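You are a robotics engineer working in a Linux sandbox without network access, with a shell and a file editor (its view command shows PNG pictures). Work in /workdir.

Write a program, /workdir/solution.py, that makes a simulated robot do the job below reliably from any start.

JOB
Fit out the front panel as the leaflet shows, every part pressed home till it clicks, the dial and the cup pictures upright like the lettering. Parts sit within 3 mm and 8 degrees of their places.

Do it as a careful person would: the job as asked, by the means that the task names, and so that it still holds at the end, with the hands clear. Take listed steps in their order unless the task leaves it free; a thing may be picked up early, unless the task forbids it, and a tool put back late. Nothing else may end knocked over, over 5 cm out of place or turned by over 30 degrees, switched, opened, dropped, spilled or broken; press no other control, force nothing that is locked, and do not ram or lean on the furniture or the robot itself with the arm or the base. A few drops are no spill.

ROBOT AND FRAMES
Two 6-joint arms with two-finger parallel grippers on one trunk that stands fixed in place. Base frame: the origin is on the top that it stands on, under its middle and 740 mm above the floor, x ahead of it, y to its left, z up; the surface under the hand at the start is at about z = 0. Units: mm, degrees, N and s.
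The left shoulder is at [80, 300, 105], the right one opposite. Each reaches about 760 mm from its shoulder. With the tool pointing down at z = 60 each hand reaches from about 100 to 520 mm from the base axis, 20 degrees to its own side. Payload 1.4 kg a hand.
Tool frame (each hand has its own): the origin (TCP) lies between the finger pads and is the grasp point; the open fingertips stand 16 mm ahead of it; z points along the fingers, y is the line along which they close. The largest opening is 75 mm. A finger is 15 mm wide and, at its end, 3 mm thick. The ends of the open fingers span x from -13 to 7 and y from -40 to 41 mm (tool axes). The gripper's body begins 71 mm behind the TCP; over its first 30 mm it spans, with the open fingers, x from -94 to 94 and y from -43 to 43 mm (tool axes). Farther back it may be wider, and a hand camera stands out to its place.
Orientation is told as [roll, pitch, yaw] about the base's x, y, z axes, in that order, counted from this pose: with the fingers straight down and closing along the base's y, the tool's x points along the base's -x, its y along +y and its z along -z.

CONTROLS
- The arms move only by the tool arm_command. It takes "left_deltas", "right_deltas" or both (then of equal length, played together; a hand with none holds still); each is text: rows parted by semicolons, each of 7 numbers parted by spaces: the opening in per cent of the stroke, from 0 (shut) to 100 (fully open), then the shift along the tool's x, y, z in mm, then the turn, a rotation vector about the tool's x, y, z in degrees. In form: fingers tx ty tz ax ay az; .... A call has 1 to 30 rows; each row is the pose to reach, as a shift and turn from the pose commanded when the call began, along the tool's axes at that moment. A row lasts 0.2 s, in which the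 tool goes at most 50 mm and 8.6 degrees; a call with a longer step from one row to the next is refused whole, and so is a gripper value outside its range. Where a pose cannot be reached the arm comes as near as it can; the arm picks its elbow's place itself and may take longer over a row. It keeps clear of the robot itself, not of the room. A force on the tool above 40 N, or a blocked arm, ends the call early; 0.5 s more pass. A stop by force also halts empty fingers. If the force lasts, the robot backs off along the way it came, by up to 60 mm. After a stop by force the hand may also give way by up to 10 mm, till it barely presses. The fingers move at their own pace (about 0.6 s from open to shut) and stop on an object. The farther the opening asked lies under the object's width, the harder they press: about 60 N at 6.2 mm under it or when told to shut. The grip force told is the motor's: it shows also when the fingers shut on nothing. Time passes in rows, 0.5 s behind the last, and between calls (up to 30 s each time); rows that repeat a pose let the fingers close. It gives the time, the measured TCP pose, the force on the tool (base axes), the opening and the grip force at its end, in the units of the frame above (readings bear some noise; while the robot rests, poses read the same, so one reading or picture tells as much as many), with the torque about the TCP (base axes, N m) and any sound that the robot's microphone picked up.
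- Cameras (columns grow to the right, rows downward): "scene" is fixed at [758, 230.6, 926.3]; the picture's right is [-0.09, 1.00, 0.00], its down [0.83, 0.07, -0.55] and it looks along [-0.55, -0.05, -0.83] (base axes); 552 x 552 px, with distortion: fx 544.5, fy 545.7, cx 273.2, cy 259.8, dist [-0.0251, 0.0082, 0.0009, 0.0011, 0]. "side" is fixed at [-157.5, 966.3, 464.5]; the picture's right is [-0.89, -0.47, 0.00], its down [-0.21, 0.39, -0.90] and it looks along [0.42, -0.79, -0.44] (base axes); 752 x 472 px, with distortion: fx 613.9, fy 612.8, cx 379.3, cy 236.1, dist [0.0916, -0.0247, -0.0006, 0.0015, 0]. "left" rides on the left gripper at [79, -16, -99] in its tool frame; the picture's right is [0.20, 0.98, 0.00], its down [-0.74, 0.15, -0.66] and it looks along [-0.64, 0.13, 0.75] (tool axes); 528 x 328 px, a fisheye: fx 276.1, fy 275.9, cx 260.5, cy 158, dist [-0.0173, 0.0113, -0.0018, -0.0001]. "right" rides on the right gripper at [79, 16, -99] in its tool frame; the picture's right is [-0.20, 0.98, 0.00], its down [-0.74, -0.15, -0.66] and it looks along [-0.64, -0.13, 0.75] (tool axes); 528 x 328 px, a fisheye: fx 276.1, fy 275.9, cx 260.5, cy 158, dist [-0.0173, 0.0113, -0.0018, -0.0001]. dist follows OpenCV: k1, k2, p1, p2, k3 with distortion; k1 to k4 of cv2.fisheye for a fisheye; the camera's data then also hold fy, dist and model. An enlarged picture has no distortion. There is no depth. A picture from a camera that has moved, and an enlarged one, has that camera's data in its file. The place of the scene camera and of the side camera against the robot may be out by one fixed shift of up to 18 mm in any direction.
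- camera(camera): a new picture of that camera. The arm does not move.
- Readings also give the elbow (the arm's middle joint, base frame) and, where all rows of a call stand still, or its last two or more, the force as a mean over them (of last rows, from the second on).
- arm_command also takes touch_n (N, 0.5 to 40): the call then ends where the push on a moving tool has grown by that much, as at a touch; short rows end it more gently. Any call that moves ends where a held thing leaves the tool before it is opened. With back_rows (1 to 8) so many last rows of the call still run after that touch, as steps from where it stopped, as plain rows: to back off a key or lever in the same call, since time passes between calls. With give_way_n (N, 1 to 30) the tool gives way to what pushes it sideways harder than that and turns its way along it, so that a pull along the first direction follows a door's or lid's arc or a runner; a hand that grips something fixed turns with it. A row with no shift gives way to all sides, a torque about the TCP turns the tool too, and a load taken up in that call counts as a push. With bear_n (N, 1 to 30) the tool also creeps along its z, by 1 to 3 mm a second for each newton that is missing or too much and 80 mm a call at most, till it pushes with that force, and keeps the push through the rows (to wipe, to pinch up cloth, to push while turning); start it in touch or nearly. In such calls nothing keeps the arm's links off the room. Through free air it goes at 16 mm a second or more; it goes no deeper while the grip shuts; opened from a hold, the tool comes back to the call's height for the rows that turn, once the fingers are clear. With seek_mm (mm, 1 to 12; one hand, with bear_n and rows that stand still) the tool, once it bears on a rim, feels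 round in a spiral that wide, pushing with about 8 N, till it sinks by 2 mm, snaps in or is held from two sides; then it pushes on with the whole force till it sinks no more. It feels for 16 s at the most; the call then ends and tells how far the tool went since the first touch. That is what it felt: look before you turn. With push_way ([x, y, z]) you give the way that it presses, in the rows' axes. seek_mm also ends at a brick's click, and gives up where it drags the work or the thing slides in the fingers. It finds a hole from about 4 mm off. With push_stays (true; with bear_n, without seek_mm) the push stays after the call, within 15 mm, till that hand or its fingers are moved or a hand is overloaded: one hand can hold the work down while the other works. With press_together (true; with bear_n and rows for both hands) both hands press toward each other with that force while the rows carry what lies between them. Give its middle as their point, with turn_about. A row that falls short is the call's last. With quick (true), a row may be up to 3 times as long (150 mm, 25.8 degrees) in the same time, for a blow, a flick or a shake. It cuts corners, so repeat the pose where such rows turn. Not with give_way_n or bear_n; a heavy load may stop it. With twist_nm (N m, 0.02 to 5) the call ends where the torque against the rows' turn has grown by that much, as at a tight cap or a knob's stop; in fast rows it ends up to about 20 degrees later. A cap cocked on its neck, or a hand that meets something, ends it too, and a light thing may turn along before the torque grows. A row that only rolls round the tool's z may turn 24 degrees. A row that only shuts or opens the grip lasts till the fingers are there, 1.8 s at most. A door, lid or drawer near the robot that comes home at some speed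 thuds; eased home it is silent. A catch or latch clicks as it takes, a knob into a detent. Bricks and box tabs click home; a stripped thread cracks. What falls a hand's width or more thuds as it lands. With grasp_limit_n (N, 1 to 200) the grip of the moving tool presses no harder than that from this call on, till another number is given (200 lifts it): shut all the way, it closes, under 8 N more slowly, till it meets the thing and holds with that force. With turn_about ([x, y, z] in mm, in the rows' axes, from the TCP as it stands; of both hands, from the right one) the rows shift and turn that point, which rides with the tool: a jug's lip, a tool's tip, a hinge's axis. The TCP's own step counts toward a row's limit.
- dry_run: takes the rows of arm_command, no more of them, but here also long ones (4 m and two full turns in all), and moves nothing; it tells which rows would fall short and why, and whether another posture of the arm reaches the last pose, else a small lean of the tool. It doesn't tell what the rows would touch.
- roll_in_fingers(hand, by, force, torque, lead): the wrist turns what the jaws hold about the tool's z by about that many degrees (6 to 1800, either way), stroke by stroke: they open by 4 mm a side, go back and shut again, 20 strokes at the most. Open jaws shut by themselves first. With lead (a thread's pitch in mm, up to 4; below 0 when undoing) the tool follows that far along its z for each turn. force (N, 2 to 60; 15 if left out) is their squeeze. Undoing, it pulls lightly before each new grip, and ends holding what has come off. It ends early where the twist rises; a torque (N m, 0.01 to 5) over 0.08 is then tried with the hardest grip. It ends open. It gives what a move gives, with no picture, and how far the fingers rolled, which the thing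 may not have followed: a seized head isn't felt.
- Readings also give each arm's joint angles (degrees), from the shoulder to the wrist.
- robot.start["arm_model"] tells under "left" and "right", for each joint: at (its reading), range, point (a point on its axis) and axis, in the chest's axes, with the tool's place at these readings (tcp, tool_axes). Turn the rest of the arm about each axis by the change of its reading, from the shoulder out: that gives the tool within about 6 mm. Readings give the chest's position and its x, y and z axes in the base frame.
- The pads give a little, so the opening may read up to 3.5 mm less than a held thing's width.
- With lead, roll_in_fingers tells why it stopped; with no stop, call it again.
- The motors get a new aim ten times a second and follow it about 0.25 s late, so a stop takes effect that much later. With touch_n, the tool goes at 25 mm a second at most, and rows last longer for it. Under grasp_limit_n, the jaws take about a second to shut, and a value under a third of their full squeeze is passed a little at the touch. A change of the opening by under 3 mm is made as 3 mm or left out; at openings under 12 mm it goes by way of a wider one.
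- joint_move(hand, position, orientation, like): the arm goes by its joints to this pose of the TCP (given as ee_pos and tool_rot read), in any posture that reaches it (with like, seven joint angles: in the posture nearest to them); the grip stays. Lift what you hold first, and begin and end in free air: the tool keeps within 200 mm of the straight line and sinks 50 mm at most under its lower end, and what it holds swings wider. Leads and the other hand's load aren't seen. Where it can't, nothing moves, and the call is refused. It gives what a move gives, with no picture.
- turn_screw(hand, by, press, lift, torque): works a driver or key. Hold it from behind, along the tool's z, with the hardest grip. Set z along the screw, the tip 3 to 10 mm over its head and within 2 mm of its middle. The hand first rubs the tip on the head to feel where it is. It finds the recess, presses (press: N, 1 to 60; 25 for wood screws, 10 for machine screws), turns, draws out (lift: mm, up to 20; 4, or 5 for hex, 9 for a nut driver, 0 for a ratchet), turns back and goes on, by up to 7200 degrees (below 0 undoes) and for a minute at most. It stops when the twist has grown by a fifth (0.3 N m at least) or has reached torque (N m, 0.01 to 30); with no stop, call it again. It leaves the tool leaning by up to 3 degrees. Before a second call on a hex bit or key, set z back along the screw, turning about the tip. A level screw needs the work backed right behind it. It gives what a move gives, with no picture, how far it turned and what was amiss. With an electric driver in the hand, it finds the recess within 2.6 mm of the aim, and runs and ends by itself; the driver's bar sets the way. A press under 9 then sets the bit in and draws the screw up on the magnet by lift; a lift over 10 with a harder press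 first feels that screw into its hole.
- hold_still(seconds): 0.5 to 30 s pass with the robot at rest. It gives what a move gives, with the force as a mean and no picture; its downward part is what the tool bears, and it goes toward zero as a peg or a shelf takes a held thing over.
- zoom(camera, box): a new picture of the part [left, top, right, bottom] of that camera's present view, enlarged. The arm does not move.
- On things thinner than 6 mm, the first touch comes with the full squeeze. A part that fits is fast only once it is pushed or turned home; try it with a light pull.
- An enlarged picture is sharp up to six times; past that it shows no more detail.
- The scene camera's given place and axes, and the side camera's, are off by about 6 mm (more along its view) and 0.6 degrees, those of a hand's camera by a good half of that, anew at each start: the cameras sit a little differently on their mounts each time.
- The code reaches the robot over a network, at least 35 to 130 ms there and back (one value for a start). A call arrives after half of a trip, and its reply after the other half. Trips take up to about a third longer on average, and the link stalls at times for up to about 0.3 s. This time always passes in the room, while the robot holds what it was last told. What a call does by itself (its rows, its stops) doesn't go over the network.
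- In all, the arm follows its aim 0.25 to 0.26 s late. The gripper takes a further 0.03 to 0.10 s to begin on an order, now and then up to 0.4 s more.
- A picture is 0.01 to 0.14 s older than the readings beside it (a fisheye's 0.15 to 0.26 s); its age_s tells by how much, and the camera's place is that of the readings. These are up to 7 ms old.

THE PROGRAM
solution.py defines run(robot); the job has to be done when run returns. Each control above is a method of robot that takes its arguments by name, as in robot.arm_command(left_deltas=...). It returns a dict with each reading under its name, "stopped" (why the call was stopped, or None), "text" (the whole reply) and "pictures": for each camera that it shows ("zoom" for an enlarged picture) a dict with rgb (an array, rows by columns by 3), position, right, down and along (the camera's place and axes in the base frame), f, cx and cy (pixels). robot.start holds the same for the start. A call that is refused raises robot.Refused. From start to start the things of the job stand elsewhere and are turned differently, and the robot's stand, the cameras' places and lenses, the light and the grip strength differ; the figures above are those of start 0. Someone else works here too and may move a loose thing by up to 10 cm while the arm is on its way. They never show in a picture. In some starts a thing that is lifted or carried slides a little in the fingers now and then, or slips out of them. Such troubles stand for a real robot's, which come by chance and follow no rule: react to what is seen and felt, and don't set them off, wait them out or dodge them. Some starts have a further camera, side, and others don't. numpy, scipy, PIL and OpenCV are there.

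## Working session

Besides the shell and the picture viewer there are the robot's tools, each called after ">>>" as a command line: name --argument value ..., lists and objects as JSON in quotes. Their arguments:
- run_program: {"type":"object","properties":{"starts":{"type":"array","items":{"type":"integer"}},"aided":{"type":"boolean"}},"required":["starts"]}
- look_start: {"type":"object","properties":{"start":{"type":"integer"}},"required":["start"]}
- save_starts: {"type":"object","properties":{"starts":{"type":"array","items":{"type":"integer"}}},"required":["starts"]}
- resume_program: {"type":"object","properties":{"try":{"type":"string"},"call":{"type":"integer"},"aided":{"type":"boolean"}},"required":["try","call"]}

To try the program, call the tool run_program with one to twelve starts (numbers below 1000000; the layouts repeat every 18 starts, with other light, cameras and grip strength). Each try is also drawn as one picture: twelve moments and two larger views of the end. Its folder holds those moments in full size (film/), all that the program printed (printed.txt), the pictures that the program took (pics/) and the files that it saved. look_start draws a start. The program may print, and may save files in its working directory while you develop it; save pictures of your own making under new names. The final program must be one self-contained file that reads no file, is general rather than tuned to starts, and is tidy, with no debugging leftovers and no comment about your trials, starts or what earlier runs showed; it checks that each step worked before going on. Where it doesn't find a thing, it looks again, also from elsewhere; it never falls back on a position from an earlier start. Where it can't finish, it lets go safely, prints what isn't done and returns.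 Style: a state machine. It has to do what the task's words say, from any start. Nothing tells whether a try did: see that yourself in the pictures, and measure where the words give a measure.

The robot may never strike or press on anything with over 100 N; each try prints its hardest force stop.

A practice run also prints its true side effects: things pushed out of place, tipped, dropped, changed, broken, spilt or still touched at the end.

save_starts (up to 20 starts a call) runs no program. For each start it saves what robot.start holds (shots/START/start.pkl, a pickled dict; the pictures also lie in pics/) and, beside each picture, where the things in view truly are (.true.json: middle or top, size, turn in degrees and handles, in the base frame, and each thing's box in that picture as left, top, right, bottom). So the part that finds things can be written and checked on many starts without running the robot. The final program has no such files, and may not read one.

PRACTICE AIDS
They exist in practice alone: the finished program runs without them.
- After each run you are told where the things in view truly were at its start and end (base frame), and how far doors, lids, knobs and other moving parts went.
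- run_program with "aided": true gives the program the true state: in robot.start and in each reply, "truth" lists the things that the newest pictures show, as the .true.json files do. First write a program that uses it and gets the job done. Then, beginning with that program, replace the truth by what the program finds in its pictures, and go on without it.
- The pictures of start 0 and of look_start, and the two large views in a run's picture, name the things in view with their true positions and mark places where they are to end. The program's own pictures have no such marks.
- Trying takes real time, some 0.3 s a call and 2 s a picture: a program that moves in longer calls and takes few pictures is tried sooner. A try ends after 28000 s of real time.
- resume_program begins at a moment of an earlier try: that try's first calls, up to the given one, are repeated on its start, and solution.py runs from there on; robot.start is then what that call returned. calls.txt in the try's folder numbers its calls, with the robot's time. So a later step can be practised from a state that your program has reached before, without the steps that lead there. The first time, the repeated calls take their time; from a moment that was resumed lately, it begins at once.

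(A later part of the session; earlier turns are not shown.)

```bash
cd /workdir && cat src/k_survey.py src/l_sight.py
```

```text
# --------------------------------------------------------------------------- the bench from above
class Overhead:
    """How well each tone shows at height z, on cells of the bench, as a mean over pictures; steep views count most."""
    CELL = 2
    SIZE = (Terrain.SIZE[0] // CELL, Terrain.SIZE[1] // CELL)

    def __init__(self, shots, z, tones, hidden=()):
        self.weight, self.maps = np.zeros(self.SIZE, np.float32), {t: np.zeros(self.SIZE, np.float32) for t in tones}
        cells = np.array([[0, self.CELL, Terrain.CORNER[0]], [self.CELL, 0, Terrain.CORNER[1]], [0, 0, z], [0, 0, 1.0]])
        for shot in shots:
            back = inv(shot.pose)
            rays = shot.coarse_rays()
            steep = np.maximum(0, -(rays @ back[:3, 2]) / np.linalg.norm(rays, axis=2))
            clear = ~shot.covered([shot.hand(2)] + [(shape, back @ T, 3) for shape, T in hidden]) & (steep > 0.3)
            weight = cv2.resize((clear * steep ** 5 * (250 / shot.pose[2, 3]) ** 2).astype(np.float32), (shot.w, shot.h), interpolation=cv2.INTER_NEAREST)
            weight = cv2.erode(weight, np.ones((3, 3)), borderValue=0)
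            H = np.array([[shot.f[0], 0, shot.c[0]], [0, shot.f[1], shot.c[1]], [0, 0, 1]]) @ back[:3] @ cells
            weight, rgb = (cv2.warpPerspective(x, H, self.SIZE[::-1], flags=cv2.INTER_LINEAR | cv2.WARP_INVERSE_MAP) for x in (weight, shot.blurred(1)))
            weight *= H[2, 0] * np.arange(self.SIZE[1]) + (H[2, 1] * np.arange(self.SIZE[0]) + H[2, 2])[:, None] > 0
            seen = weight > 0
            features = colour_features(rgb[seen])
            self.weight += weight
            for tone in tones:
                self.maps[tone][seen] += weight[seen] * likeness(features, tone)
        self.seen = self.weight > 0
        for tone in tones:
            self.maps[tone] /= np.maximum(self.weight, 1e-9)

    def __getitem__(self, tone):
        return self.maps[tone]

    @classmethod
    def place(cls, i, j):
        return Terrain.CORNER + np.array([i, j], float) * cls.CELL

    @classmethod
    def distance(cls, point):
        i, j = np.indices(cls.SIZE) * cls.CELL
        return np.hypot(i + Terrain.CORNER[0] - point[0], j + Terrain.CORNER[1] - point[1])

    def signed(self, tone):
        """Up to 1 where the tone shows, down to -1 where something else does, 0 where nothing is seen."""
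        return np.clip(self.maps[tone] * 3 - 1, -1, 1) * self.seen

    def best_places(self, patches, yaws):
        """For each yaw the best score, x and y of a pattern. Each patch is a map, the weight of its mean, and a rectangle."""
        span = np.arange(-70, 71) * 2.0 * self.CELL
        maps = {id(m): cv2.resize(m.astype(np.float32), None, fx=0.5, fy=0.5, interpolation=cv2.INTER_AREA) for m, *_ in patches}
        found = []
        for yaw in yaws:
            c, s = math.cos(math.radians(yaw)), math.sin(math.radians(yaw))
            x, y = span[:, None] * c + span * s, span * c - span[:, None] * s
            kernels = dict.fromkeys(maps, 0.0)
            for m, weight, (x0, x1, y0, y1) in patches:
                inside = np.clip(np.minimum(np.minimum(x - x0, x1 - x), np.minimum(y - y0, y1 - y)) / (2 * self.CELL) + 0.5, 0, 1)
                kernels[id(m)] += weight * inside / inside.sum()
            score = sum(cv2.filter2D(maps[k], -1, kernels[k].astype(np.float32), borderType=cv2.BORDER_CONSTANT) for k in maps)
            i, j = np.unravel_index(score.argmax(), score.shape)
            found.append((float(score[i, j]), *self.place(2 * i + 0.5, 2 * j + 0.5), yaw))
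        return sorted(found, reverse=True)


def guess_panel(shots, hidden):
    """Score, x, y and yaw of the likeliest place of the panel: a steel plate with a black bezel and a round hole."""
    top = Overhead(shots, PANEL_TOP + 3, ["mat", "black", "steel"], hidden)
    mat, black, steel = top.signed("mat"), top["black"], top.signed("steel")
    return top.best_places([(black, 2.0, (-87, 77, -18, 18)), (black, -1.0, (-87, 77, 26, 50)), (black, -1.0, (-87, 77, -50, -26)),
                            (steel, 0.4, (-215, 215, 28, 52)), (steel, 0.4, (-215, 215, -52, -28)),
                            (steel, -0.3, (-143, -107, -18, 18)), (steel, 0.2, (107, 128, -12, 12)), (steel, 0.1, (-172, -153, -18, 18)),
                            (mat, 0.15, (-220, 220, 60, 80)), (mat, 0.15, (-220, 220, -80, -60)),
                            (mat, 0.1, (226, 246, -55, 55)), (mat, 0.1, (-246, -226, -55, 55))], range(0, 360, 4))[0]


def guess_leaflet(shots, hidden, panel):
    """The pose of the leaflet, whose foot runs about along the panel; None where it isn't in sight."""
    ground = Overhead(shots, 0, ["mat", "white"], hidden)
    mat, paper = ground.signed("mat"), ground.signed("white")
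    back = panel[:2, 1] * np.sign(panel[:2, 1] @ panel[:2, 3])
    score, x, y, yaw = ground.best_places(
        [(paper, 1.0, (-205, 205, 4, 40)), (paper, 1.0, (-205, 205, 40, 160)), (np.maximum(mat, 0), -8.0, (-205, 205, 4, 160)),
         (mat, 0.7, (-210, 210, -10, 0)), (mat, 0.15, (214, 238, -8, 12)), (mat, 0.15, (-238, -214, -8, 12))],
        math.degrees(math.atan2(-back[0], back[1])) + np.arange(-39, 40, 1.5))[0]
    return pose(rot((0, 0, yaw)), (x, y, 0)) if score > 1.2 else None


def opened(mask, mm):
    """What remains of a mask of cells when all that is narrower than mm is taken off."""
    core = cv2.distanceTransform(mask.astype(np.uint8), cv2.DIST_L2, 5) * Overhead.CELL > mm / 2
    return mask & (cv2.distanceTransform((~core).astype(np.uint8), cv2.DIST_L2, 5) * Overhead.CELL <= mm / 2 + 4)


def smooth(cells, mm):
    return cv2.GaussianBlur(cells.astype(np.float32), (0, 0), mm / Overhead.CELL)


class Ground:
    """The bench without the known things: bare mat, flat white boards, and clutter.

    Clutter may be the taller the wider it is, except near the arms' bases, where the hands have passed over it.
    """

    def __init__(self, shots, hidden, bases):
        low, high = Overhead(shots, 0, ["mat", "white"], hidden), Overhead(shots, BOARD_TOP, ["white"], hidden)
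        near = tuple(ndimage.distance_transform_edt(~low.seen, return_distances=False, return_indices=True))
        self.mat = low["mat"][near] > 0.35
        white = (np.minimum(low["white"], np.where(high.seen, high["white"], 1))[near] > 0.4) & ~self.mat
        self.board = white & ~opened(white, 150)
        self.clutter = opened(low.seen & ~self.mat & ~self.board, 56)
        depth = cv2.distanceTransform((self.clutter | ~low.seen & self.clutter[near]).astype(np.uint8), cv2.DIST_L2, 5) * Overhead.CELL
        tallest = np.clip(2 * (np.min([Overhead.distance(base) for base in bases], 0) - 360), 62, 400)
        heights = np.where(depth > 0, np.clip(2 * depth, 62, tallest), BOARD_TOP * opened(self.board, 14)).astype(np.float32)
        self.heights = cv2.resize(heights, Terrain.SIZE[::-1], interpolation=cv2.INTER_NEAREST)
        self.mat &= low.seen


class Spot:
    """A patch of colour that may be a part."""

    def __init__(self, cue, point, strength):
        self.cue, self.point, self.strength = cue, point, strength


def find_spots(shots, hidden, ground, centre):
    """Small patches of the parts' colours, of white on the mat, and of dark on the boards.

    Those count for less that lie far from the centre or have anything but mat and board around them.
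    """
    colours = ["yellow", "green", "blue", "red", "orange", "brown", "black"]
    low, high = Overhead(shots, 14, colours + ["white", "mat"], hidden), Overhead(shots, 26, ["white", "dark"], hidden)
    wide_white = cv2.dilate(opened(smooth(low["white"], 4) > 0.5, 64).astype(np.uint8), np.ones((7, 7)))
    cues = {tone: (low[tone] * (0.4 if tone == "black" else 1.0), 14) for tone in colours}
    cues["white"] = (low["white"] * (1 - wide_white), 14)
    cues["dark"] = (high["dark"] * np.clip(smooth(high["white"], 9) * 4 - 1.2, 0, 1) * 2, 26)
    odd = smooth(low.seen & ~ground.mat & ~ground.board, 30)
    fitting = np.clip((680 - Overhead.distance(centre)) / 250, 0, 1) * np.clip(1.6 - 3 * odd, 0, 1) * ~ground.clutter
    spots = []
    for cue, (cells, z) in cues.items():
        strength = (smooth(cells, 5) - 2.0 * smooth(cells, 35)) * fitting
        for i, j in zip(*np.nonzero((strength > 0.06) & (strength == cv2.dilate(strength, np.ones((15, 15)))))):
            spots.append(Spot(cue, np.append(Overhead.place(i, j), z), float(strength[i, j])))
    return sorted(spots, key=lambda s: -s.strength)
# --------------------------------------------------------------------------- finding a part in a picture
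class Window:
    """A square cut from a picture around a point, as if seen head-on, with cells of even size at that point."""

    def __init__(self, shot, point, half, cell, screens):
        self.point, self.cell, self.n = point, cell, int(half / cell)
        self.axes = align(EZ, point)
        span = np.arange(-self.n, self.n + 1) * cell
        self.pts = point + span[:, None, None] * self.axes[:, 1] + span[:, None] * self.axes[:, 0]
        self.valid = shot.shows(self.pts, screens)
        self.rgb = shot.sample(shot.pixels(self.pts), 1 if cell * shot.f[0] / point[2] < 3 else 2)
        self.features, self._odds = colour_features(self.rgb), {}

    def background(self):
        return 0.06 + sum(self.like(tone) * cv2.blur(self.like(tone), (int(90 / self.cell),) * 2) for tone in ("mat", "steel", "black"))

    def edges(self):
        slope = np.sqrt(sum((cv2.Sobel(self.rgb, -1, *d, scale=1 / 8) ** 2).sum(2) for d in ((1, 0), (0, 1))))
        return cv2.GaussianBlur((slope / (slope + 8) - 0.4) * self.valid, (0, 0), 0.7)

    def like(self, tone):
        return likeness(self.features, tone).astype(np.float32)

    def share(self, tone, mask):
        """How much of these cells has a tone; the brightest of them, which may show glare, needn't."""
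        like, light = self.like(tone)[mask], self.rgb[mask].sum(1)
        return max(like.mean(), like[light <= np.quantile(light, 0.7)].mean())

    def odds(self, tone):
        """The log odds, in each cell, of a thing of this tone against the background."""
        if tone not in self._odds:
            like = 0.25 if TONE_NAMES[tone] == "chrome" else self.like(tone)
            self._odds[tone] = (np.log((0.06 + like) / self.background) * self.valid).astype(np.float32)
        return self._odds[tone]

    def paint(self, shape, T, half):
        """The tones that the shape shows at pose T, in the cells within half mm of the middle."""
        margin = max(0, self.n - int(half / self.cell) - 1)
        pts = self.pts[margin:len(self.pts) - margin, margin:len(self.pts) - margin]
        return shape.paint(inv(T)[:3, 3], apply(inv(T), pts.reshape(-1, 3))).reshape(pts.shape[:2])

    def slide(self, shape, T):
        """The best score of the shape as it slides across the window, and the ray through its origin there."""
        tones = self.paint(shape, T, shape.radius + 2)
        rim = cv2.morphologyEx((tones + 1).astype(np.uint8), cv2.MORPH_GRADIENT, np.ones((3, 3))) > 0
        layers = [(self.odds(tone), tones == tone) for tone in np.unique(tones[tones >= 0])] + [(3 * self.edges, rim)]
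        score = sum(cv2.matchTemplate(cells, mask.astype(np.float32), cv2.TM_CCORR) for cells, mask in layers)
        i, j = np.unravel_index(score.argmax(), score.shape)
        return float(score[i, j]) * self.cell ** 2, self.pts[i + len(tones) // 2, j + len(tones) // 2]


class Sighting:
    """A part fitted to a picture: local is its pose in the camera's frame, pose in the base frame.

    agreement tells how well its faces have their colours, shown how much of it is in sight, and evidence sums up both
    its colours and its edges, for the choice between parts and between poses.
    """

    def __init__(self, shot, part, start, prior, screens, reaches=(14, 9, 5, 3)):
        self.shot, self.part, self.flat, self.floor = shot, part, False, 0.0
        self.fit = part.fit(shot, start, prior, reaches, screens)
        self.local, self.pose = self.fit.T, shot.pose @ self.fit.T
        self.agreement = self.shown = self.evidence = 0.0
        if self.fit.count:
            self._weigh(part.shape, screens)

    def _weigh(self, shape, screens):
        window, back = Window(self.shot, self.local[:3, 3], shape.radius + 1, shape.radius / 26, ()), inv(self.local)
        tones = window.paint(shape, self.local, shape.radius + 1)
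        pts, shown = window.pts[tones >= 0], np.zeros(tones.shape, bool)
        shown[tones >= 0] = self.shot.shows(pts * np.minimum(shape.first_hit(back[:3, 3], apply(back, pts))[0], 1.5)[:, None], screens)
        masks = {tone: (tones == tone) & shown for tone in np.unique(tones[shown])}
        likes = np.array([(window.share(tone, m), m.sum() ** 0.5) for tone, m in masks.items() if TONE_NAMES[tone] != "chrome"])
        if len(likes):
            self.agreement, self.shown = float(np.average(likes[:, 0], weights=likes[:, 1])), float(shown[tones >= 0].mean())
            colours = sum(np.minimum(1.0, window.like(tone) * 14 - 5)[m].sum() if TONE_NAMES[tone] != "chrome" else 0.0 for tone, m in masks.items())
            self.evidence = colours * window.cell ** 2 + 8 * self.fit.count * (self.fit.support - 0.5)

    @property
    def quality(self):
        return self.fit.merit * self.agreement

    @property
    def good(self):
        return self.quality > self.part.least and self.shown > 0.35

    @property
    def fair(self):
        """Whether it will do where the part is expected anyway."""
        return self.quality > 0.62 * self.part.least and self.shown > 0.35

    @property
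    def readable(self):
        """Whether the part's picture faces the camera, if it has one."""
        return not self.part.pictured or between(-self.local[:3, 3], self.local[:3, 2]) < 72

    @property
    def sure(self):
        return self.good and self.readable


class Hold:
    """A part in the fingers; local is its pose in the tool's frame. Their pads have turned it square to them."""
    DOUBT, SLID = np.array([1.2, 0.25, 0.65, 1.0, 4.0, 1.0]), np.array([4.8, 0.5, 4.0, 3.0, 30.0, 3.0])
    SCATTER = np.random.default_rng(2).normal(size=(40, 6)) * (2.5, 0, 2.5, 0, 8, 0) * np.linspace(0.7, 3, 40)[:, None]

    def __init__(self, arm, part):
        self.arm, self.part, self.sighting, self.trusted = arm, part, None, True
        local = inv(arm.tool()) @ part.pose
        bearing = math.degrees(math.atan2(local[1, 1], local[1, 0]))
        height = apply(inv(local), (2, 0, 16 - part.depth))[2]
        nearest, self.width, z = min(part.pinches, key=lambda pinch: abs(wrap(2 * (pinch[0] - bearing))) + abs(pinch[2] - height))
        bearing += 0 if part.round else wrap(2 * (nearest - bearing)) / 2
        R = align(local[:3, :3] @ rot((0, 0, bearing)) @ EX, EY) @ local[:3, :3]
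        self.local = self.expected = pose(R, apply(local, EZ * z) * (1, 0, 1) - R[:, 2] * z)

    @property
    def firm(self):
        return self.width - 6 < self.arm.width < self.width + 6

    @property
    def pose(self):
        return self.arm.tool() @ self.local

    @property
    def foot(self):
        return apply(self.local, EZ * self.part.shape.verts[:, 2].min())

    def screen(self):
        return self.part.shape, inv(self.arm.mount) @ self.local, 1.0

    def see(self, shot, screens=()):
        """Finds the part in a picture, also where it has slid in the fingers; tells whether it did.

        Seen end-on, a part shows too little of its tilt for that to be refined.
        """
        eye, screens = inv(self.arm.mount), [shot.hand(0.5), *screens]
        end_on = between(self.arm.mount[:3, 3] - self.local[:3, 3], self.local[:3, 2]) < self.part.end_on

        def fit(start, doubt, pivoted=False):
            doubt = np.minimum(doubt, [9, 9, 9, 0.7, 0.7, 0.7]) if end_on and not pivoted else doubt
            return Sighting(shot, self.part, eye @ start, near(eye @ self.expected, doubt, eye[:3, :3]), screens)
        best = fit(self.local, self.DOUBT)
        if not best.sure or self.sighting is None or best.quality < 0.8 * self.sighting.quality:
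            for k, step in enumerate(self.SCATTER):
                if k >= 6 and best.sure or best.quality > 0.7:
                    break
                start = pose(rot(step[3:]) @ self.local[:3, :3], self.local[:3, 3] + step[:3])
                other = fit(start, self.DOUBT if k < 6 else self.SLID, k >= 12)
                best = max(best, other, key=lambda s: s.evidence) if k < 12 or other.good else best
        if best.fair:
            mm, degrees = apart(self.arm.mount @ best.local, self.expected if self.sighting is None else self.local)
            if mm > (4.5 if self.sighting is None else 1.5) or degrees > 8:
                best = fit(self.arm.mount @ best.local, self.SLID, degrees > 8)
                self.expected = self.arm.mount @ best.local
            self.local, self.sighting = self.arm.mount @ best.local, best
        return best.fair

    def lower(self, mm):
        """Takes in that the part is so much lower than it seemed: farther along the line of sight, if that is steep."""
        ray, down = unit(self.local[:3, 3] - self.arm.mount[:3, 3]), -self.arm.tool()[2, :3]
        way = ray if ray @ down > 0.5 else down
        self.local = self.expected = shift(*way * mm / (way @ down)) @ self.local


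def search(shot, part, point, reach, screens, floor=None):
    """The best sighting of a part that lies within about reach mm of a point; None if that is out of view.

    It lies on the mat or a board, unless the height of another floor is given.
    """
    back, eye = inv(shot.pose), shot.pose[:3, 3]
    if apply(back, point)[2] < 30 or eye[2] < point[2] + 30:
        return None
    window, found = Window(shot, apply(back, point), reach + part.shape.radius + 4, part.shape.radius / 15, screens), []
    for up in part.rests + part.leans:
        for yaw in range(0, 360, 360 if part.round and abs(up[2]) > 0.99 else 15):
            T = part.resting(up, yaw, EZ * (floor or BOARD_TOP / 2))
            T[:3, 3] = eye + (point - eye) * (T[2, 3] - eye[2]) / (point[2] - eye[2])
            score, ray = window.slide(part.shape, back @ T)
            ray = shot.pose[:3, :3] @ ray
            T[:3, 3] = eye + ray * (T[2, 3] - eye[2]) / min(ray[2], -1.0)
            found.append((score, T))
    starts = []
    for _, T in sorted(found, key=lambda x: -x[0]):
        if len(starts) < part.tries and all(part.turned_by(T, other) > 25 for other in starts):
            starts.append(T)
    rough = sorted((Sighting(shot, part, back @ T, near(back @ T, (6, 6, 4, 12, 12, 20), back[:3, :3]), screens) for T in starts), key=lambda s: -s.evidence)
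    return rough[0] if rough[0].agreement < 0.4 else best_lying(rough[:part.tries // 3 + 1], screens, floor)


def best_lying(rough, screens, floor=None):
    """The best of these sightings once each is made to lie on something, flat or leaning."""
    shot, part = rough[0].shot, rough[0].part
    boards, sightings = boards_around(shot, rough[0], screens), []
    for T in [s.pose for s in rough]:
        flat = pose(part.nearest_rest(T[:3, :3]), T[:3, 3])
        if apart(flat, T)[1] < 20:
            sightings.append(lying(shot, part, flat, floor or floor_under(part, flat, T[:3, 3], boards), True, screens))
        if apart(flat, T)[1] > 4:
            corner = apply(T, part.shape.verts[(part.shape.verts @ T[2, :3]).argmin()])
            sightings.append(lying(shot, part, T, floor or floor_under(part, T, corner, boards), False, screens))
    return max(sightings, key=lambda s: s.evidence)


def boards_around(shot, sighting, screens):
    """The outlines on the bench of the white boards near a part; they are convex, so their hulls reach on under it."""
    span, back = np.arange(-60.0, 61.0), inv(shot.pose)
    pts = np.dstack([*np.meshgrid(span + sighting.pose[0, 3], span + sighting.pose[1, 3]), np.full((121, 121), BOARD_TOP)])
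    seen = apply(back, pts)
    white = likeness(colour_features(shot.sample(shot.pixels(seen))), "steel") > 0.5
    white &= shot.shows(seen, [*screens, (sighting.part.shape, sighting.local, 1.5)])
    outlines = cv2.findContours(cv2.morphologyEx(white.astype(np.uint8), cv2.MORPH_OPEN, np.ones((4, 4))), cv2.RETR_EXTERNAL, cv2.CHAIN_APPROX_SIMPLE)[0]
    return [(cv2.convexHull(o) + pts[0, 0, :2]).astype(np.float32) for o in outlines if cv2.contourArea(o) > 500]


def floor_under(part, T, foot, boards):
    """Whether a part bears on a board or the mat at this foot; near a board's edge its apparent size decides."""
    inside = max([cv2.pointPolygonTest(board, foot[:2].tolist(), True) for board in boards] + [-99.0])
    lowest = apply(T, part.shape.verts)[:, 2].min()
    return BOARD_TOP * (np.clip(lowest - 2.5, -5, 5) / 6 + inside / (0.5 * part.shape.radius) > 0)


def lying(shot, part, T, floor, flat, screens):
    """A sighting of a part that stands on a floor, about as at pose T. One that lies flat counts for more."""
    back, eye = inv(shot.pose), shot.pose[:3, 3]
    doubt = (0.8 if floor <= BOARD_TOP else 4.0) + max(0.0, math.hypot(*(eye - shot.arm.kin.base)[:2]) - 420) / 30

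    def drop(T):
        return (part.shape.verts @ T[2, :3]).min()
    start = back @ pose(T[:3, :3], eye + (T[:3, 3] - eye) * (floor - drop(T) - eye[2]) / (T[2, 3] - eye[2]))
    loose = near(start, (9, 9, 9, 0.7, 0.7, 20) if flat else (9, 9, 9, 10, 10, 20), back[:3, :3])

    def prior(local):
        placed = shot.pose @ local
        return np.append(loose(local), (placed[2, 3] + drop(T if flat else placed) - floor) / doubt)
    sighting = Sighting(shot, part, start, prior, screens, (8, 5, 4, 3))
    sighting.flat, sighting.floor = flat, floor
    sighting.evidence += 1.0 * flat * sighting.fit.count
    return sighting
```

```bash
cd /workdir && cat src/m_bench.py
```

```text
# --------------------------------------------------------------------------- what is known of the bench
class Bench:
    """Both arms, and all that their cameras have found."""
    RINGS = [((-12, 88, 99), (105, 70, 35, 0, -35, -70)), ((-10, 78, 92), (-62, -32, -2, 28, 58, 88))]

    def __init__(self, robot):
        self.arms, self.parts = [Arm(robot, hand) for hand in ("left", "right")], parts_in_order()
        self.stand = stand_shape([arm.kin.base for arm in self.arms])
        self.calibration = self.leaflet = self.ground = None
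        self.shots, self.spots, self.looks, self.taken = [], [], [], []

    def seat(self, part):
        return self.calibration.panel() @ part.seat

    def clicks(self):
        return sum(arm.clicks for arm in self.arms)

    def place_of(self, part):
        return self.seat(part) if part.home else part.pose

    def fixtures(self):
        things = [(self.stand, np.eye(4))] + ([(PANEL, self.calibration.panel())] if self.calibration else [])
        return things + ([] if self.leaflet is None else [(LEAFLET, self.leaflet)])

    def known_parts(self, but=None):
        return [(part.shape, self.place_of(part)) for part in self.parts if part is not but and self.place_of(part) is not None]

    def screens(self, shot, but=None):
        back = inv(shot.pose)
        return [(shape, back @ T, 1.5) for shape, T in self.known_parts(but)]

    def terrain(self, arm, but=None):
        """All that this arm has to keep clear of, with the other arm parked. The bench ends behind the leaflet."""
        terrain = Terrain(self.ground and self.ground.heights)
        for shape, T in [(PANEL, self.calibration.panel())] + self.known_parts(but):
            terrain.add(shape, T)
        for x in SHAFT_X:
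            terrain.stack(apply(self.calibration.panel(), circle(22, 0, x)), PANEL_TOP + 21)
        if self.leaflet is not None:
            for depth in range(0, 140, 3):
                terrain.stack(apply(self.leaflet, rect(430, 196 - depth, 0, 0, 96 + depth / 2)), 2 * depth + 6)
            terrain.stack(apply(self.leaflet, rect(2400, 600, 0, 0, 555)), 400)
        unfound = {cue for part in self.parts if part.pose is None for cue in part.cues}
        for spot in self.spots:
            if spot.strength > (0.3 if spot.cue in unfound - {"dark", "white"} else 0.65 if spot.cue == "dark" else 9):
                terrain.stack(circle(26, 0, *spot.point[:2]), 31)
        for other in self.arms:
            if other is not arm:
                hand, joints, _ = other.kin.chain(self.parked(other))
                terrain.stack(np.vstack([circle(190, 0, *joints[0, :2]), circle(170, 0, *joints[2, :2]), circle(220, 0, *hand[:2, 3])]), 500)
        return terrain

    def free_spots(self, but):
        """Points of bare mat for putting a part down: at three distances from each arm, and where both reach."""
        taken = self.terrain(None, but).heights[::Overhead.CELL, ::Overhead.CELL] > 0
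        room = cv2.distanceTransform((self.ground.mat & ~taken).astype(np.uint8), cv2.DIST_L2, 5) * Overhead.CELL
        reach = [Overhead.distance(arm.kin.base) for arm in self.arms]
        cost = shortfall(room, 85, 22) + 1e3 * (room < 38) + Overhead.distance(self.calibration.place) / 150 + shortfall(Overhead.distance((0, 0)), 200, 30)
        cost += 1e3 * (np.indices(room.shape)[0] * Overhead.CELL + Terrain.CORNER[0] < 20)
        for point in self.taken:
            cost += 1e3 * (Overhead.distance(point) < 50)
        wishes = [((r - radius) / 25) ** 2 for r in reach for radius in (230, 310, 390)] + [shortfall(far, np.maximum(*reach), 30) for far in (340, 420)]
        spots = []
        for wish in wishes:
            i, j = np.unravel_index((cost + wish).argmin(), cost.shape)
            if cost[i, j] < 1e3 and all(np.linalg.norm(Overhead.place(i, j) - spot[:2]) > 25 for spot in spots):
                spots.append(np.append(Overhead.place(i, j), 0.0))
        return spots

    @staticmethod
    def parked(arm):
        return tucked(100 * arm.side)

    def travel(self, arm, goal, but=None, load=None):
        """Moves an arm to these angles, clear of everything, once the other arm is out of the way."""
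        for mover, q in ((other, self.parked(other)) for other in self.arms if other is not arm):
            if np.abs(mover.q - q).max() > 8:
                self._travel(mover, q, None, None)
        self._travel(arm, goal, but, load)

    def _travel(self, arm, goal, but, load):
        path = None if np.isnan(goal).any() else route(arm, self.terrain(arm, but), goal, load)
        if path is None:
            raise NoWay("no free way")
        arm.anchor()
        arm.follow(path)

    def view(self, point, facing=None, used=(), arms=None):
        """Brings a camera to where it sees a point well; returns that arm."""
        views = [(*viewpoint(arm, self.terrain(arm), point, facing, used), arm) for arm in arms or self.arms]
        cost, T, arm = min(views, key=lambda v: v[0])
        if cost > 5000:
            raise NoWay("no place to look from")
        arm.opening = OPEN
        self.travel(arm, arm.angles_for(T))
        return arm

    def sweep(self, offset):
        """Takes pictures all round each arm, from close above its base."""
        self.shots, self.looks, self.taken = [], [], []
        for arm in self.arms:
            arm.opening = OPEN
            if self.ground:
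                self.travel(arm, self.parked(arm))
            for posture, azimuths in self.RINGS:
                for azimuth in azimuths:
                    arm.follow([np.array([(azimuth + offset) * arm.side, *posture, 0.0, 0.0])])
                    self.shots.append(arm.zoom((100, 0, 428, 328)))
            arm.follow([self.parked(arm)])

    def comb(self, offset):
        """Adds steep pictures of the bench all round the panel, which show less glare than those of the sweep."""
        wanted = (Overhead.distance(self.calibration.place) < 560) & (np.min([Overhead.distance(arm.kin.base) for arm in self.arms], 0) < 680)
        wanted &= smooth(self.ground.clutter, 30) < 0.3
        for j in range(offset // Overhead.CELL % 75, Overhead.SIZE[1], 75):
            for i in range(175 + offset // Overhead.CELL % 75, Overhead.SIZE[0], 75):
                point = np.append(Overhead.place(i, j), 10.0)
                if wanted[i, j]:
                    with contextlib.suppress(NoWay):
                        self.shots.append(self.view(point).look(point, 330))

    def find_panel(self):
        """Finds the panel in the sweep's pictures, and learns from them what it can about the arms."""
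        x, y, yaw = guess_panel(self.shots, [(self.stand, np.eye(4))])[1:]

        def showing(guess):
            def share(shot):
                T = inv(shot.pose) @ guess.panel()
                return np.sum(250 / np.linalg.norm(apply(T, Matches(shot, PANEL, T, 3, 6.0, [shot.hand()]).pts), axis=1))
            return [shot for shot in sorted(self.shots, key=share, reverse=True) if share(shot) > 30]
        guesses = [Calibration(self.arms, x, y, yaw + flip, self.calibration) for flip in (0, 180)]
        self.calibration = max(guesses, key=lambda guess: sum(guess.fit(shot).merit for shot in showing(guess)[:5]))
        return sum(self.see_panel(shot) for shot in showing(self.calibration)) >= 2

    def calibrate(self, arm):
        """Looks at the near stretch of the panel from several sides."""
        points = sorted(apply(self.calibration.panel(), [(x, 0, 0) for x in (-140, -70, 0, 70, 140)]), key=lambda p: np.linalg.norm(p - arm.kin.base))
        ways = []
        for point in (points[0], points[0], points[2], points[1]):
            self.view(point, used=[point + way for way in ways], arms=[arm])
            shot = arm.look(point, 220)
            ways.append(shot.pose[:3, 3] - point)
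            self.see_panel(shot)

    def see_panel(self, shot):
        return self.calibration.update(shot, self.calibration.fit(shot, self.screens(shot)))

    def map_ground(self):
        self.leaflet = None
        self.leaflet = guess_leaflet(self.shots, self.fixtures(), self.calibration.panel())
        hidden = self.fixtures() + self.known_parts()
        self.ground = Ground(self.shots, hidden, [arm.kin.base for arm in self.arms])
        self.spots = find_spots(self.shots, hidden, self.ground, self.calibration.place)

    def sight(self, shot, part, point, reach):
        """The best sighting of a part near a point: on the bench or, once it has been handled, on the panel."""
        panel, screens = self.calibration.panel(), [shot.hand(), *self.screens(shot, part)]
        beyond = (np.abs(apply(inv(panel), point))[:2] - (220, 55)).max()
        found = []
        if beyond > -reach:
            found.append(search(shot, part, np.append(point[:2], 14), reach, screens + [(PANEL, inv(shot.pose) @ panel, 1)]))
        if beyond < reach and part.handled:
            found.append(search(shot, part, np.append(point[:2], PANEL_TOP + 12), reach, screens, PANEL_TOP))
        found = [s for s in found if s and all(apart(s.pose, T)[0] > 12 for _, T in self.known_parts(part))]
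        return max(found, key=lambda s: (s.good, s.evidence), default=None)

    def sight_again(self, shot, part):
        """The pose of a part that should lie about where it was last seen; None if it doesn't.

        The flatter the view, the more the earlier sighting has to tell how far off the part is.
        """
        back, point, eye = inv(shot.pose), part.pose[:3, 3], shot.pose[:3, 3]
        screens = [shot.hand(), (PANEL, back @ self.calibration.panel(), 0.5), *self.screens(shot, part)]
        window = Window(shot, apply(back, point), part.shape.radius + 16, part.shape.radius / 15, screens)
        start = pose((back @ part.pose)[:3, :3], unit(window.slide(part.shape, back @ part.pose)[1]) * np.linalg.norm(point - eye))
        steep = unit(eye - point)[2] > 0.55
        sighting = Sighting(shot, part, start, near(start, (4, 4, 3, 4, 4, 10) if steep else (2, 2, 2, 1, 1, 3), back[:3, :3]), screens)
        if not steep:
            return sighting.pose if sighting.fair and apart(sighting.pose, part.pose)[0] < 7 else None
        if sighting.good and apply(part.pose, part.shape.verts)[:, 2].min() < 15 and point[2] < PANEL_TOP:
            sighting = best_lying([sighting], screens)
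        if sighting.quality < part.least + 0.12:
            sighting = max(sighting, self.sight(shot, part, point, 25) or sighting, key=lambda s: s.evidence)
        same = sighting.sure or part.turned_by(sighting.pose, part.pose) < 20
        return sighting.pose if sighting.good and same else None

    def sight_seated(self, shot, part, seat):
        """The best sighting of a part that stands in its seat, or has begun to."""
        back = inv(shot.pose)
        screens = [shot.hand(), (PANEL, back @ seat @ inv(part.seat), 0.3), *self.screens(shot, part)]
        home, best = part.seated(part.pose, seat), None
        for start in [raised(home, z) for z in np.arange(0, part.entry, 3.0)] + [part.pose]:
            sighting = Sighting(shot, part, back @ start, near(back @ start, (0.5, 0.5, 3, 3, 3, 6), back[:3, :3]), screens)
            best = sighting if best is None or sighting.evidence > best.evidence else best
            if best.quality > 0.7:
                break
        return best

    def bare(self, shot, point, screens):
        """Whether a picture shows only mat around a point."""
        pts = apply(inv(shot.pose), np.vstack([circle(dia, 0, *point[:2]) for dia in (14, 28, 42, 56)]))
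        pts = pts[shot.shows(pts, [shot.hand(3), *((shape, T, 3) for shape, T, _ in screens)])]
        return len(pts) < 10 or np.mean(likeness(colour_features(shot.sample(shot.pixels(pts))), "mat") < 0.15) < 0.12

    def make_sure(self, sighting):
        """The pose of a part whose picture wasn't seen, after looks from other sides; None if it isn't that part."""
        part, seen = sighting.part, [sighting]
        eyes = [sighting.shot.pose[:3, 3]]
        for _ in range(3):
            point, face = seen[-1].pose[:3, 3], seen[-1].pose[:3, 2]
            side = unit((face if abs(face[2]) < 0.7 else point - np.mean(eyes, 0)) * (1, 1, 0))
            if any(unit(eye - point) @ side > 0.45 for eye in eyes):
                side = unit((point - np.mean(eyes, 0)) * (1, 1, 0))
            shot = self.view(point, unit(side + 0.5 * EZ), eyes).look(point, 130)
            eyes.append(shot.pose[:3, 3])
            sighting = self.sight(shot, part, point, 15)
            if sighting and sighting.sure:
                return sighting.pose
            if sighting and sighting.good:
                seen.append(sighting)
            elif len(eyes) - len(seen) > 1:
                return None
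        best = max(seen, key=lambda s: s.quality)
        if best.quality < part.least_blank:
            return None
        return min((best.pose, best.pose @ turn(180, 0, 0)), key=lambda T: max(unit(eye - T[:3, 3]) @ T[:3, 2] for eye in eyes))

    def look_around(self, part, point):
        """The pose of a part that lies at a point or within a hand's width of it; None if it isn't seen there."""
        eyes = []
        for _ in range(3):
            arm = self.view(point, used=eyes)
            shot = arm.look(point, 140)
            eyes.append(shot.pose[:3, 3])
            sighting = self.sight(shot, part, point, 30)
            if not (sighting and sighting.good and (sighting.readable or sighting.quality > part.least_blank)):
                wide = self.sight(arm.look(point, 400), part, point, 115)
                if wide and wide.quality > (sighting.quality if sighting and sighting.good else part.least / 2):
                    there = wide.pose[:3, 3]
                    sighting = self.sight(self.view(there).look(there, 140), part, there, 30)
            if sighting and sighting.good:
                found = sighting.pose if sighting.sure else self.make_sure(sighting)
                if found is not None:
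                    return found
        return None

    def visit_spots(self, part, most):
        """The pose of a part, from looks at so many of the spots that may be it; None if it is at none of them."""
        tried, doubtful = [T[:3, 3] for _, T in self.known_parts(part)], []
        for spot in (spot for spot in self.spots if spot.cue in part.cues):
            if most == 0 or any(math.hypot(*(spot.point - point)[:2]) < 27 for point in tried):
                continue
            tried.append(spot.point)
            most -= 1
            shot = next((shot for point, shot in self.looks if math.hypot(*(spot.point - point)[:2]) < 25), None)
            try:
                shot = shot or self.view(spot.point).look(spot.point, 170)
            except NoWay:
                continue
            self.looks.append((spot.point, shot))
            sighting = self.sight(shot, part, spot.point, 20 + part.shape.radius)
            if sighting and sighting.quality > part.least / 2 and (sighting.shown < 0.8 or not sighting.good) and sighting.agreement > 0.6:
                there = sighting.pose[:3, 3]
                if np.linalg.norm(there - spot.point) > 25 or sighting.shown < 0.8:
                    sighting = self.sight(self.view(there).look(there, 140), part, there, 25)
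            if sighting and sighting.good:
                doubtful.append(sighting)
                found = sighting.pose if sighting.sure else self.make_sure(doubtful.pop()) if sighting.quality > 0.48 else None
                if found is not None:
                    return found
        return next((T for T in map(self.make_sure, sorted(doubtful, key=lambda s: -s.quality)[:3]) if T is not None), None)
```

```bash
cd /workdir && cat src/n_job.py
```

```text
# --------------------------------------------------------------------------- the state machine
def backed_off(T, mm):
    """A pose of the hand lifted as steeply as it can be between its fingers."""
    return shift(*unit(EZ - T[:3, 1] * T[2, 1]) * mm) @ T


class Job:
    """Each state takes one step, checks it, and returns the next state; the last one returns None."""
    PUSHES = (9, 15, 21, 26, 29, 32)
    HOVER, DIP = 5.0, 5.0
    TRIES_ASIDE = ((0, 0), (0, 0), (2.5, 0), (-2.5, 0), (0, 2.2), (0, -2.2), (5, 0), (-5, 0))

    def __init__(self, robot):
        self.robot, self.bench = robot, Bench(robot)
        self.part = self.arm = self.hold = self.planner = self.goal = self.seat = None
        self.release, self.tries, self.clicks, self.ending = 0.0, collections.Counter(), 0, False
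        self.picked, self.shunned, self.tried = None, [], []

    def run(self):
        state = self.survey
        while state:
            try:
                state = state()
            except (Blocked, self.robot.Refused):
                state = self.recover

    def again(self, what, most):
        """Counts a try at something for the present part; tells whether it is still allowed."""
        self.tries[what] += 1
        return self.tries[what] <= most

    # ----- finding everything
    def survey(self):
        bench = self.bench
        for arm in bench.arms:
            arm.anchor()
            arm.follow([tucked(0), bench.parked(arm)])
            for azimuth in (70, 40, 10):
                if arm.find_fingers():
                    break
                arm.follow([tucked(azimuth * arm.side)])
        for offset in (0, 15, -15):
            bench.sweep(offset)
            if bench.find_panel():
                bench.map_ground()
                for arm in bench.arms:
                    bench.calibrate(arm)
                bench.map_ground()
                return self.take_stock
        return self.finish

    def take_stock(self):
        """Finds the parts, those first that can't be taken for others."""
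        parts = self.bench.parts
        for part in parts[::-1]:
            if part.pose is None:
                part.pose = self.bench.visit_spots(part, 14)
        knobs = parts[-2:]
        if all(knob.pose is not None for knob in knobs):
            ways = (knobs[0].pose - knobs[1].pose)[:3, 3], (self.bench.seat(knobs[0]) - self.bench.seat(knobs[1]))[:3, 3]
            if ways[0] @ ways[1] < 0:
                knobs[0].pose, knobs[1].pose = knobs[1].pose, knobs[0].pose
        self.bench.map_ground()
        return self.next_part

    def next_part(self):
        self.part = next((part for part in self.bench.parts if not part.home), None)
        self.tries.clear()
        self.shunned, self.tried = [], []
        for arm in self.bench.arms:
            arm.barred = []
        return self.finish if self.part is None else self.seek if self.part.pose is None else self.approach

    def seek(self):
        """Looks for the part around its last place, then all over the bench, asking a little less of a sighting each time."""
        bench, part = self.bench, self.part
        last, part.pose = part.pose, None
        if last is not None:
            part.pose = bench.look_around(part, last[:3, 3])
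        while part.pose is None and self.again("sweep", 5):
            part.least *= 0.95
            bench.sweep(17 - 11 * self.tries["sweep"] % 30)
            bench.comb(50 * self.tries["sweep"])
            bench.map_ground()
            part.pose = bench.visit_spots(part, 14 * self.tries["sweep"])
        return self.finish if part.pose is None else self.approach

    # ----- taking a part up
    def plan(self):
        bench, part = self.bench, self.part
        self.planner = Planner(part, bench.seat(part), {arm: bench.terrain(arm, part) for arm in bench.arms}, bench.free_spots(part), self.tried)

    def approach(self):
        """Brings the open hand over the part and finds it anew from there."""
        bench, part = self.bench, self.part
        if not self.again("approach", 45):
            return self.finish
        self.plan()
        choice = self.planner.pick(part.pose, self.shunned)
        for _ in range(3):
            if choice is None:
                return self.seek if self.again("no grip", 2) else self.finish
            self.arm, self.goal, self.arm.opening = choice
            bench.travel(self.arm, self.arm.angles_for(backed_off(self.goal, LIFT)))
            found = bench.sight_again(self.arm.look(part.pose[:3, 3], 120), part)
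            if found is None and self.again("unseen", 1):
                return self.seek
            part.pose = part.pose if found is None else found
            choice = self.planner.pick(part.pose, self.shunned, self.goal)
            if choice and choice[0] is self.arm and np.less(apart(choice[1], self.goal), (12, 20)).all():
                _, self.goal, self.arm.opening = choice
                return self.grasp
        return self.approach

    def grasp(self):
        arm, part = self.arm, self.part
        self.shunned.append((arm, self.goal))
        for what in ("unseen", "miss", "carry", "doubt", "press", "stuck", "spot", "slid"):
            self.tries[what] = 0
        arm.line(backed_off(self.goal, 22))
        arm.settle(backed_off(self.goal, 22), FINGERTIP, 2.0, 2)
        arm.line(self.goal, 8.0)
        reached = np.linalg.norm(arm.settle(self.goal, FINGERTIP, 1.3, 3)[:3]) < 9
        hold, opening, part.handled = Hold(arm, part), arm.opening, True
        if reached:
            arm.grip(0)
        if not (reached and hold.firm):
            arm.grip(opening)
            arm.line(backed_off(arm.tool(), LIFT))
            return self.seek
        self.hold, self.picked, arm.load, arm.point = hold, arm.tool(), part.weight, hold.local[:3, 3]
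        arm.line(raised(arm.tool(), LIFT))
        if not hold.firm:
            return self.recover
        self.shunned.pop()
        hold.see(arm.look(hold.pose[:3, 3], 120))
        return self.carry

    def carry(self):
        """Takes the part over its seat, or over a free spot where it needs another grip."""
        bench, arm, part, hold = self.bench, self.arm, self.part, self.hold
        choice = self.planner.carry(arm, inv(hold.local), hold.width, hold.trusted and not self.ending and self.again("carry", 5))
        if choice is None:
            self.shunned.append((arm, self.picked))
        kind, self.goal, self.release = choice or ("back", raised(self.picked, 1.0), 0.0)
        self.tried += [(arm, self.goal)] * (kind == "seat")
        bench.travel(arm, arm.angles_for(raised(self.goal, part.entry + 22 if kind == "seat" else LIFT)), part, hold.local[:3, 3])
        return {"seat": self.align, "stop": self.look_down, "back": self.set_down}[kind] if hold.firm else self.recover

    def look_down(self):
        """Makes sure that the spot is bare and that the part has kept its place in the fingers."""
        bench, arm, part, hold = self.bench, self.arm, self.part, self.hold
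        point = (self.goal @ hold.local)[:3, 3]
        shot = arm.look(point, 170)
        before = hold.local
        hold.see(shot)
        if not bench.bare(shot, point, [hold.screen()]) and self.again("spot", 3):
            bench.taken.append(point)
            self.plan()
            return self.carry
        return self.carry if not np.less(apart(before, hold.local), (3, 8)).all() and self.again("slid", 4) else self.set_down

    def set_down(self):
        arm = self.arm
        arm.line(raised(self.goal, 8))
        arm.line(self.goal, 4.0)
        arm.settle(self.goal, self.hold.local[:3, 3], 1.5, 2)
        self.let_go(PICK_SPARE)
        return self.finish if self.ending else self.seek

    def let_go(self, spare):
        arm, hold = self.arm, self.hold
        self.part.pose, self.hold, arm.load = hold.pose, None, 0.0
        arm.command([arm.lead(arm.q, 0)] * 2)
        arm.grip(arm.width + spare + 1)
        arm.line(backed_off(arm.tool(), 12), 5.0)
        arm.line(raised(arm.tool(), LIFT - 12))

    # ----- fitting it
    def measure(self, learn=False):
        """Finds the seat, and the part if it is held, in one picture; tells whether both were seen."""
        bench, arm, part, hold = self.bench, self.arm, self.part, self.hold
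        shot = arm.look(bench.seat(part)[:3, 3] + 10 * EZ, 170)
        screens = bench.screens(shot, part)
        seen = hold is None or hold.see(shot, [*screens, (PANEL, inv(shot.pose) @ bench.calibration.panel(), -1.0)]) and hold.sighting.readable
        fit = bench.calibration.fit(shot, screens + [hold.screen() if hold else (part.shape, inv(shot.pose) @ part.pose, 2.0)])
        if learn and not arm.load:
            bench.calibration.update(shot, fit)
        seat = shot.pose @ fit.T @ part.seat
        self.seat = seat if fit.count > 25 and fit.support > (0.45 if apart(seat, bench.seat(part))[0] < 3 else 0.6) else None
        return shot if seen and self.seat is not None else None

    def hand_for(self, height):
        """The pose of the hand with the part at this height over its seat, and a little aside once it has missed."""
        across, (ahead, aside) = unit(self.arm.tool()[:3, 1] * (1, 1, 0)), self.TRIES_ASIDE[min(self.tries["miss"], 7)]
        return shift(*ahead * np.cross(across, EZ) + aside * across + height * EZ) @ self.part.seated(self.hold.pose, self.seat) @ inv(self.hold.local)

    def dipped(self, q, mm):
        """These angles with the part lowered by the shoulder alone, which leaves the other joints at rest."""
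        return q - mm * np.eye(6)[1] / self.arm.kin.jacobian(self.arm.true_angles(q), self.hold.foot)[2, 1]

    def align(self):
        """Brings the part close over its seat, till a picture shows it in line."""
        arm, part, hold = self.arm, self.part, self.hold
        for k in range(8):
            before = hold.local
            if not self.measure(k == 0):
                return self.find_panel if self.seat is None else self.mistrust
            if not np.less(apart(before, hold.local), (3, 8)).all():
                arm.line(raised(arm.tool(), 15 * (k > 0)))
                return self.carry
            entry = arm.angles_for(self.hand_for(part.entry))
            if np.isnan(entry).any():
                return self.mistrust
            hover = arm.tool(self.dipped(entry, -self.HOVER))
            miss = offset_from(hover @ shift(*hold.foot), arm.tool() @ shift(*hold.foot))
            if k and math.hypot(*miss[:2]) < 0.45 + 0.15 * k and abs(miss[2]) < 2.5 and np.linalg.norm(miss[3:]) < 1.8 + 0.3 * k:
                return self.insert
            if np.linalg.norm(miss[:3]) > 6:
                arm.line(hover, 8.0)
            arm.settle(hover, hold.foot, 0.45, 4, (1.0, 1.0, 0.3, 0.3, 0.3, 0.4))
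        return self.insert

    def mistrust(self):
        """Lifts the part off, to look at it again and, the second time, to take it anew."""
        arm, hold = self.arm, self.hold
        arm.line(raised(arm.tool(), 25))
        hold.sighting, hold.trusted = None, self.tries["miss"] < 7 and self.again("doubt", 1)
        hold.see(arm.look(hold.pose[:3, 3], 120))
        return self.carry if hold.firm else self.recover

    def height(self):
        return (inv(self.seat) @ self.hold.pose)[2, 3]

    def insert(self):
        """Dips the part into its seat, and pushes it home if the fingers can go along that far."""
        bench, arm, part, hold = self.bench, self.arm, self.part, self.hold
        hover, self.clicks, sunk = arm.q, bench.clicks(), max(part.entry - 5, 5.0)
        low = self.dipped(hover, self.height() - part.entry + self.DIP + 3 * (part.entry > 10))
        bench.calibration.loosen(1.5)
        arm.follow([low], 2.0)
        if self.height() > sunk:
            arm.point = hold.foot
            arm.rub(low, 3.0)
        arm.point = hold.local[:3, 3]
        inside, force = self.height() < max(sunk, 6.5), 3.0
        if inside and not self.clicked():
            arm.line(self.hand_for(max(self.release, min(4.0, self.height()))), 4.0)
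            force = self.push(arm.angles_for(self.hand_for(self.release)), self.PUSHES if self.release < 2.5 and self.height() < 7 else (4,))
        arm.relax(force)
        seen = not self.clicked() and self.measure()
        if self.clicked() or inside and (not seen or self.height() < max(sunk, 4.5)):
            self.let_go(SEAT_SPARE)
            return self.check
        if seen:
            hold.lower(float(np.clip(0.7 * (self.height() - part.entry), -3, 3)))
        arm.follow([self.dipped(hover, -3.0)], 4.0)
        return self.recover if not hold.firm else self.align if self.again("miss", 7) else self.mistrust

    def push(self, q, forces):
        """Pushes down harder step by step till something clicks; returns the last force."""
        arm, last = self.arm, 0
        for force in forces:
            if self.clicked() or last and np.linalg.norm(arm.reply[arm.hand + "_contact_force"]) + force - last > 38:
                break
            try:
                arm.press(q, force, last)
            except Blocked:
                arm.barred = []
                return 0 if arm.reply["stopped"] else last
            last = force
        return last

    def clicked(self):
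        return self.bench.clicks() > self.clicks

    def check(self):
        """Looks how the part sits on the panel."""
        bench, part = self.bench, self.part
        for k in range(3):
            if k:
                self.arm = bench.view(bench.seat(part)[:3, 3], used=[(self.arm.tool() @ self.arm.mount)[:3, 3]])
            shot = self.measure()
            sighting = shot and bench.sight_seated(shot, part, self.seat)
            if sighting and sighting.readable and (sighting.good or k and sighting.fair):
                break
        else:
            return self.seek
        part.pose = sighting.pose
        beside, above, tilted, turned = part.misfit(part.pose, self.seat)
        if beside < 3.5 and max(tilted, turned) < 8 and (self.clicked() and above < 4 or self.tries["press"] > 2 and above < 1.2):
            part.home = True
            return self.next_part
        if beside < 5 and above < part.entry - 1 and tilted < 22 and turned < 8 and self.again("press", 4):
            return self.press
        return self.approach

    def press(self):
        """Presses the part home with the shut fingers."""
        bench, part = self.bench, self.part
        top = apply(bench.seat(part), EZ * part.top)
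        cost, T, arm = min(((*pressing_pose(arm, bench.terrain(arm, part), top), arm) for arm in bench.arms),
                           key=lambda x: x[0] + 2 * (x[2] is not self.arm))
        if not np.isfinite(cost):
            return self.approach
        self.arm, above, arm.opening = arm, part.misfit(part.pose, self.seat)[1], 0.0
        bench.travel(arm, arm.angles_for(raised(T, above + 22)))
        if not self.measure():
            return self.find_panel
        T = shift(*apply(self.seat, EZ * part.top) - top) @ T
        arm.line(raised(T, above + 4), 8.0)
        arm.settle(raised(T, above + 4), FINGERTIP, 0.8, 3, (1.0, 1.0, 0.3, 0.2, 0.2, 0.1))
        arm.line(raised(T, min(above, 3.0)), 3.0)
        arm.point = FINGERTIP
        bench.calibration.loosen(1.5)
        arm.relax(self.push(arm.angles_for(T), self.PUSHES))
        arm.line(raised(T, 12), 6.0)
        arm.opening = OPEN
        arm.line(raised(T, 40))
        return self.check

    # ----- troubles
    def find_panel(self):
        """Looks for the panel again from higher up, then all round."""
        bench, arm = self.bench, self.arm
        if not self.again("panel", 8):
            return self.finish
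        arm.line(raised(arm.tool(), 25))
        bench.calibration.loosen(10)
        if bench.see_panel(arm.look(bench.seat(self.part)[:3, 3], 400)):
            self.plan()
            return self.carry if self.hold else self.check
        if self.hold:
            self.hold.trusted = False
            return self.carry
        bench.sweep(0)
        return self.check if bench.find_panel() else self.finish

    def recover(self):
        """After a stop or a lost part: gets the hands into free air and goes on from what is still known."""
        bench, allowed = self.bench, self.again("trouble", 24)
        if self.tries["trouble"] > 34:
            return self.report
        if self.hold and not self.hold.firm:
            self.part.pose, self.hold, self.arm.load = self.hold.pose, None, 0.0
        for arm in bench.arms:
            if not arm.anchored or arm is self.arm and arm.tool()[2, 3] < 100:
                arm.back_out()
        if self.ending or not allowed:
            return self.finish
        if self.part is None:
            return self.take_stock if bench.ground else self.survey
        if self.hold:
            self.hold.see(self.arm.look(self.hold.pose[:3, 3], 120))
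            return self.carry if self.again("stuck", 6) else self.lay_down
        return self.seek

    def lay_down(self):
        """Where there is no way on with a part: lowers it on to what lies under it."""
        arm, pts = self.arm, apply(self.hold.pose, self.part.shape.verts)
        with contextlib.suppress(Blocked):
            arm.line(raised(arm.tool(), min(0.0, (self.planner.terrains[arm].height(pts) - pts[:, 2]).max())), 8.0)
        self.let_go(PICK_SPARE)
        return self.finish if self.ending else self.seek

    def finish(self):
        """Puts down what is held and brings the hands clear."""
        self.ending = True
        if self.hold:
            return self.carry if self.again("put away", 2) else self.lay_down
        for arm in self.bench.arms if self.bench.ground else ():
            if np.abs(arm.q - self.bench.parked(arm)).max() > 8:
                arm.opening = OPEN
                self.bench.travel(arm, self.bench.parked(arm))
        return self.report

    def report(self):
        undone = [part.name for part in self.bench.parts if not part.home]
        print("Not fitted: " + ", ".join(undone) if undone else "All parts are fitted.")


def run(robot):
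    Job(robot).run()
```

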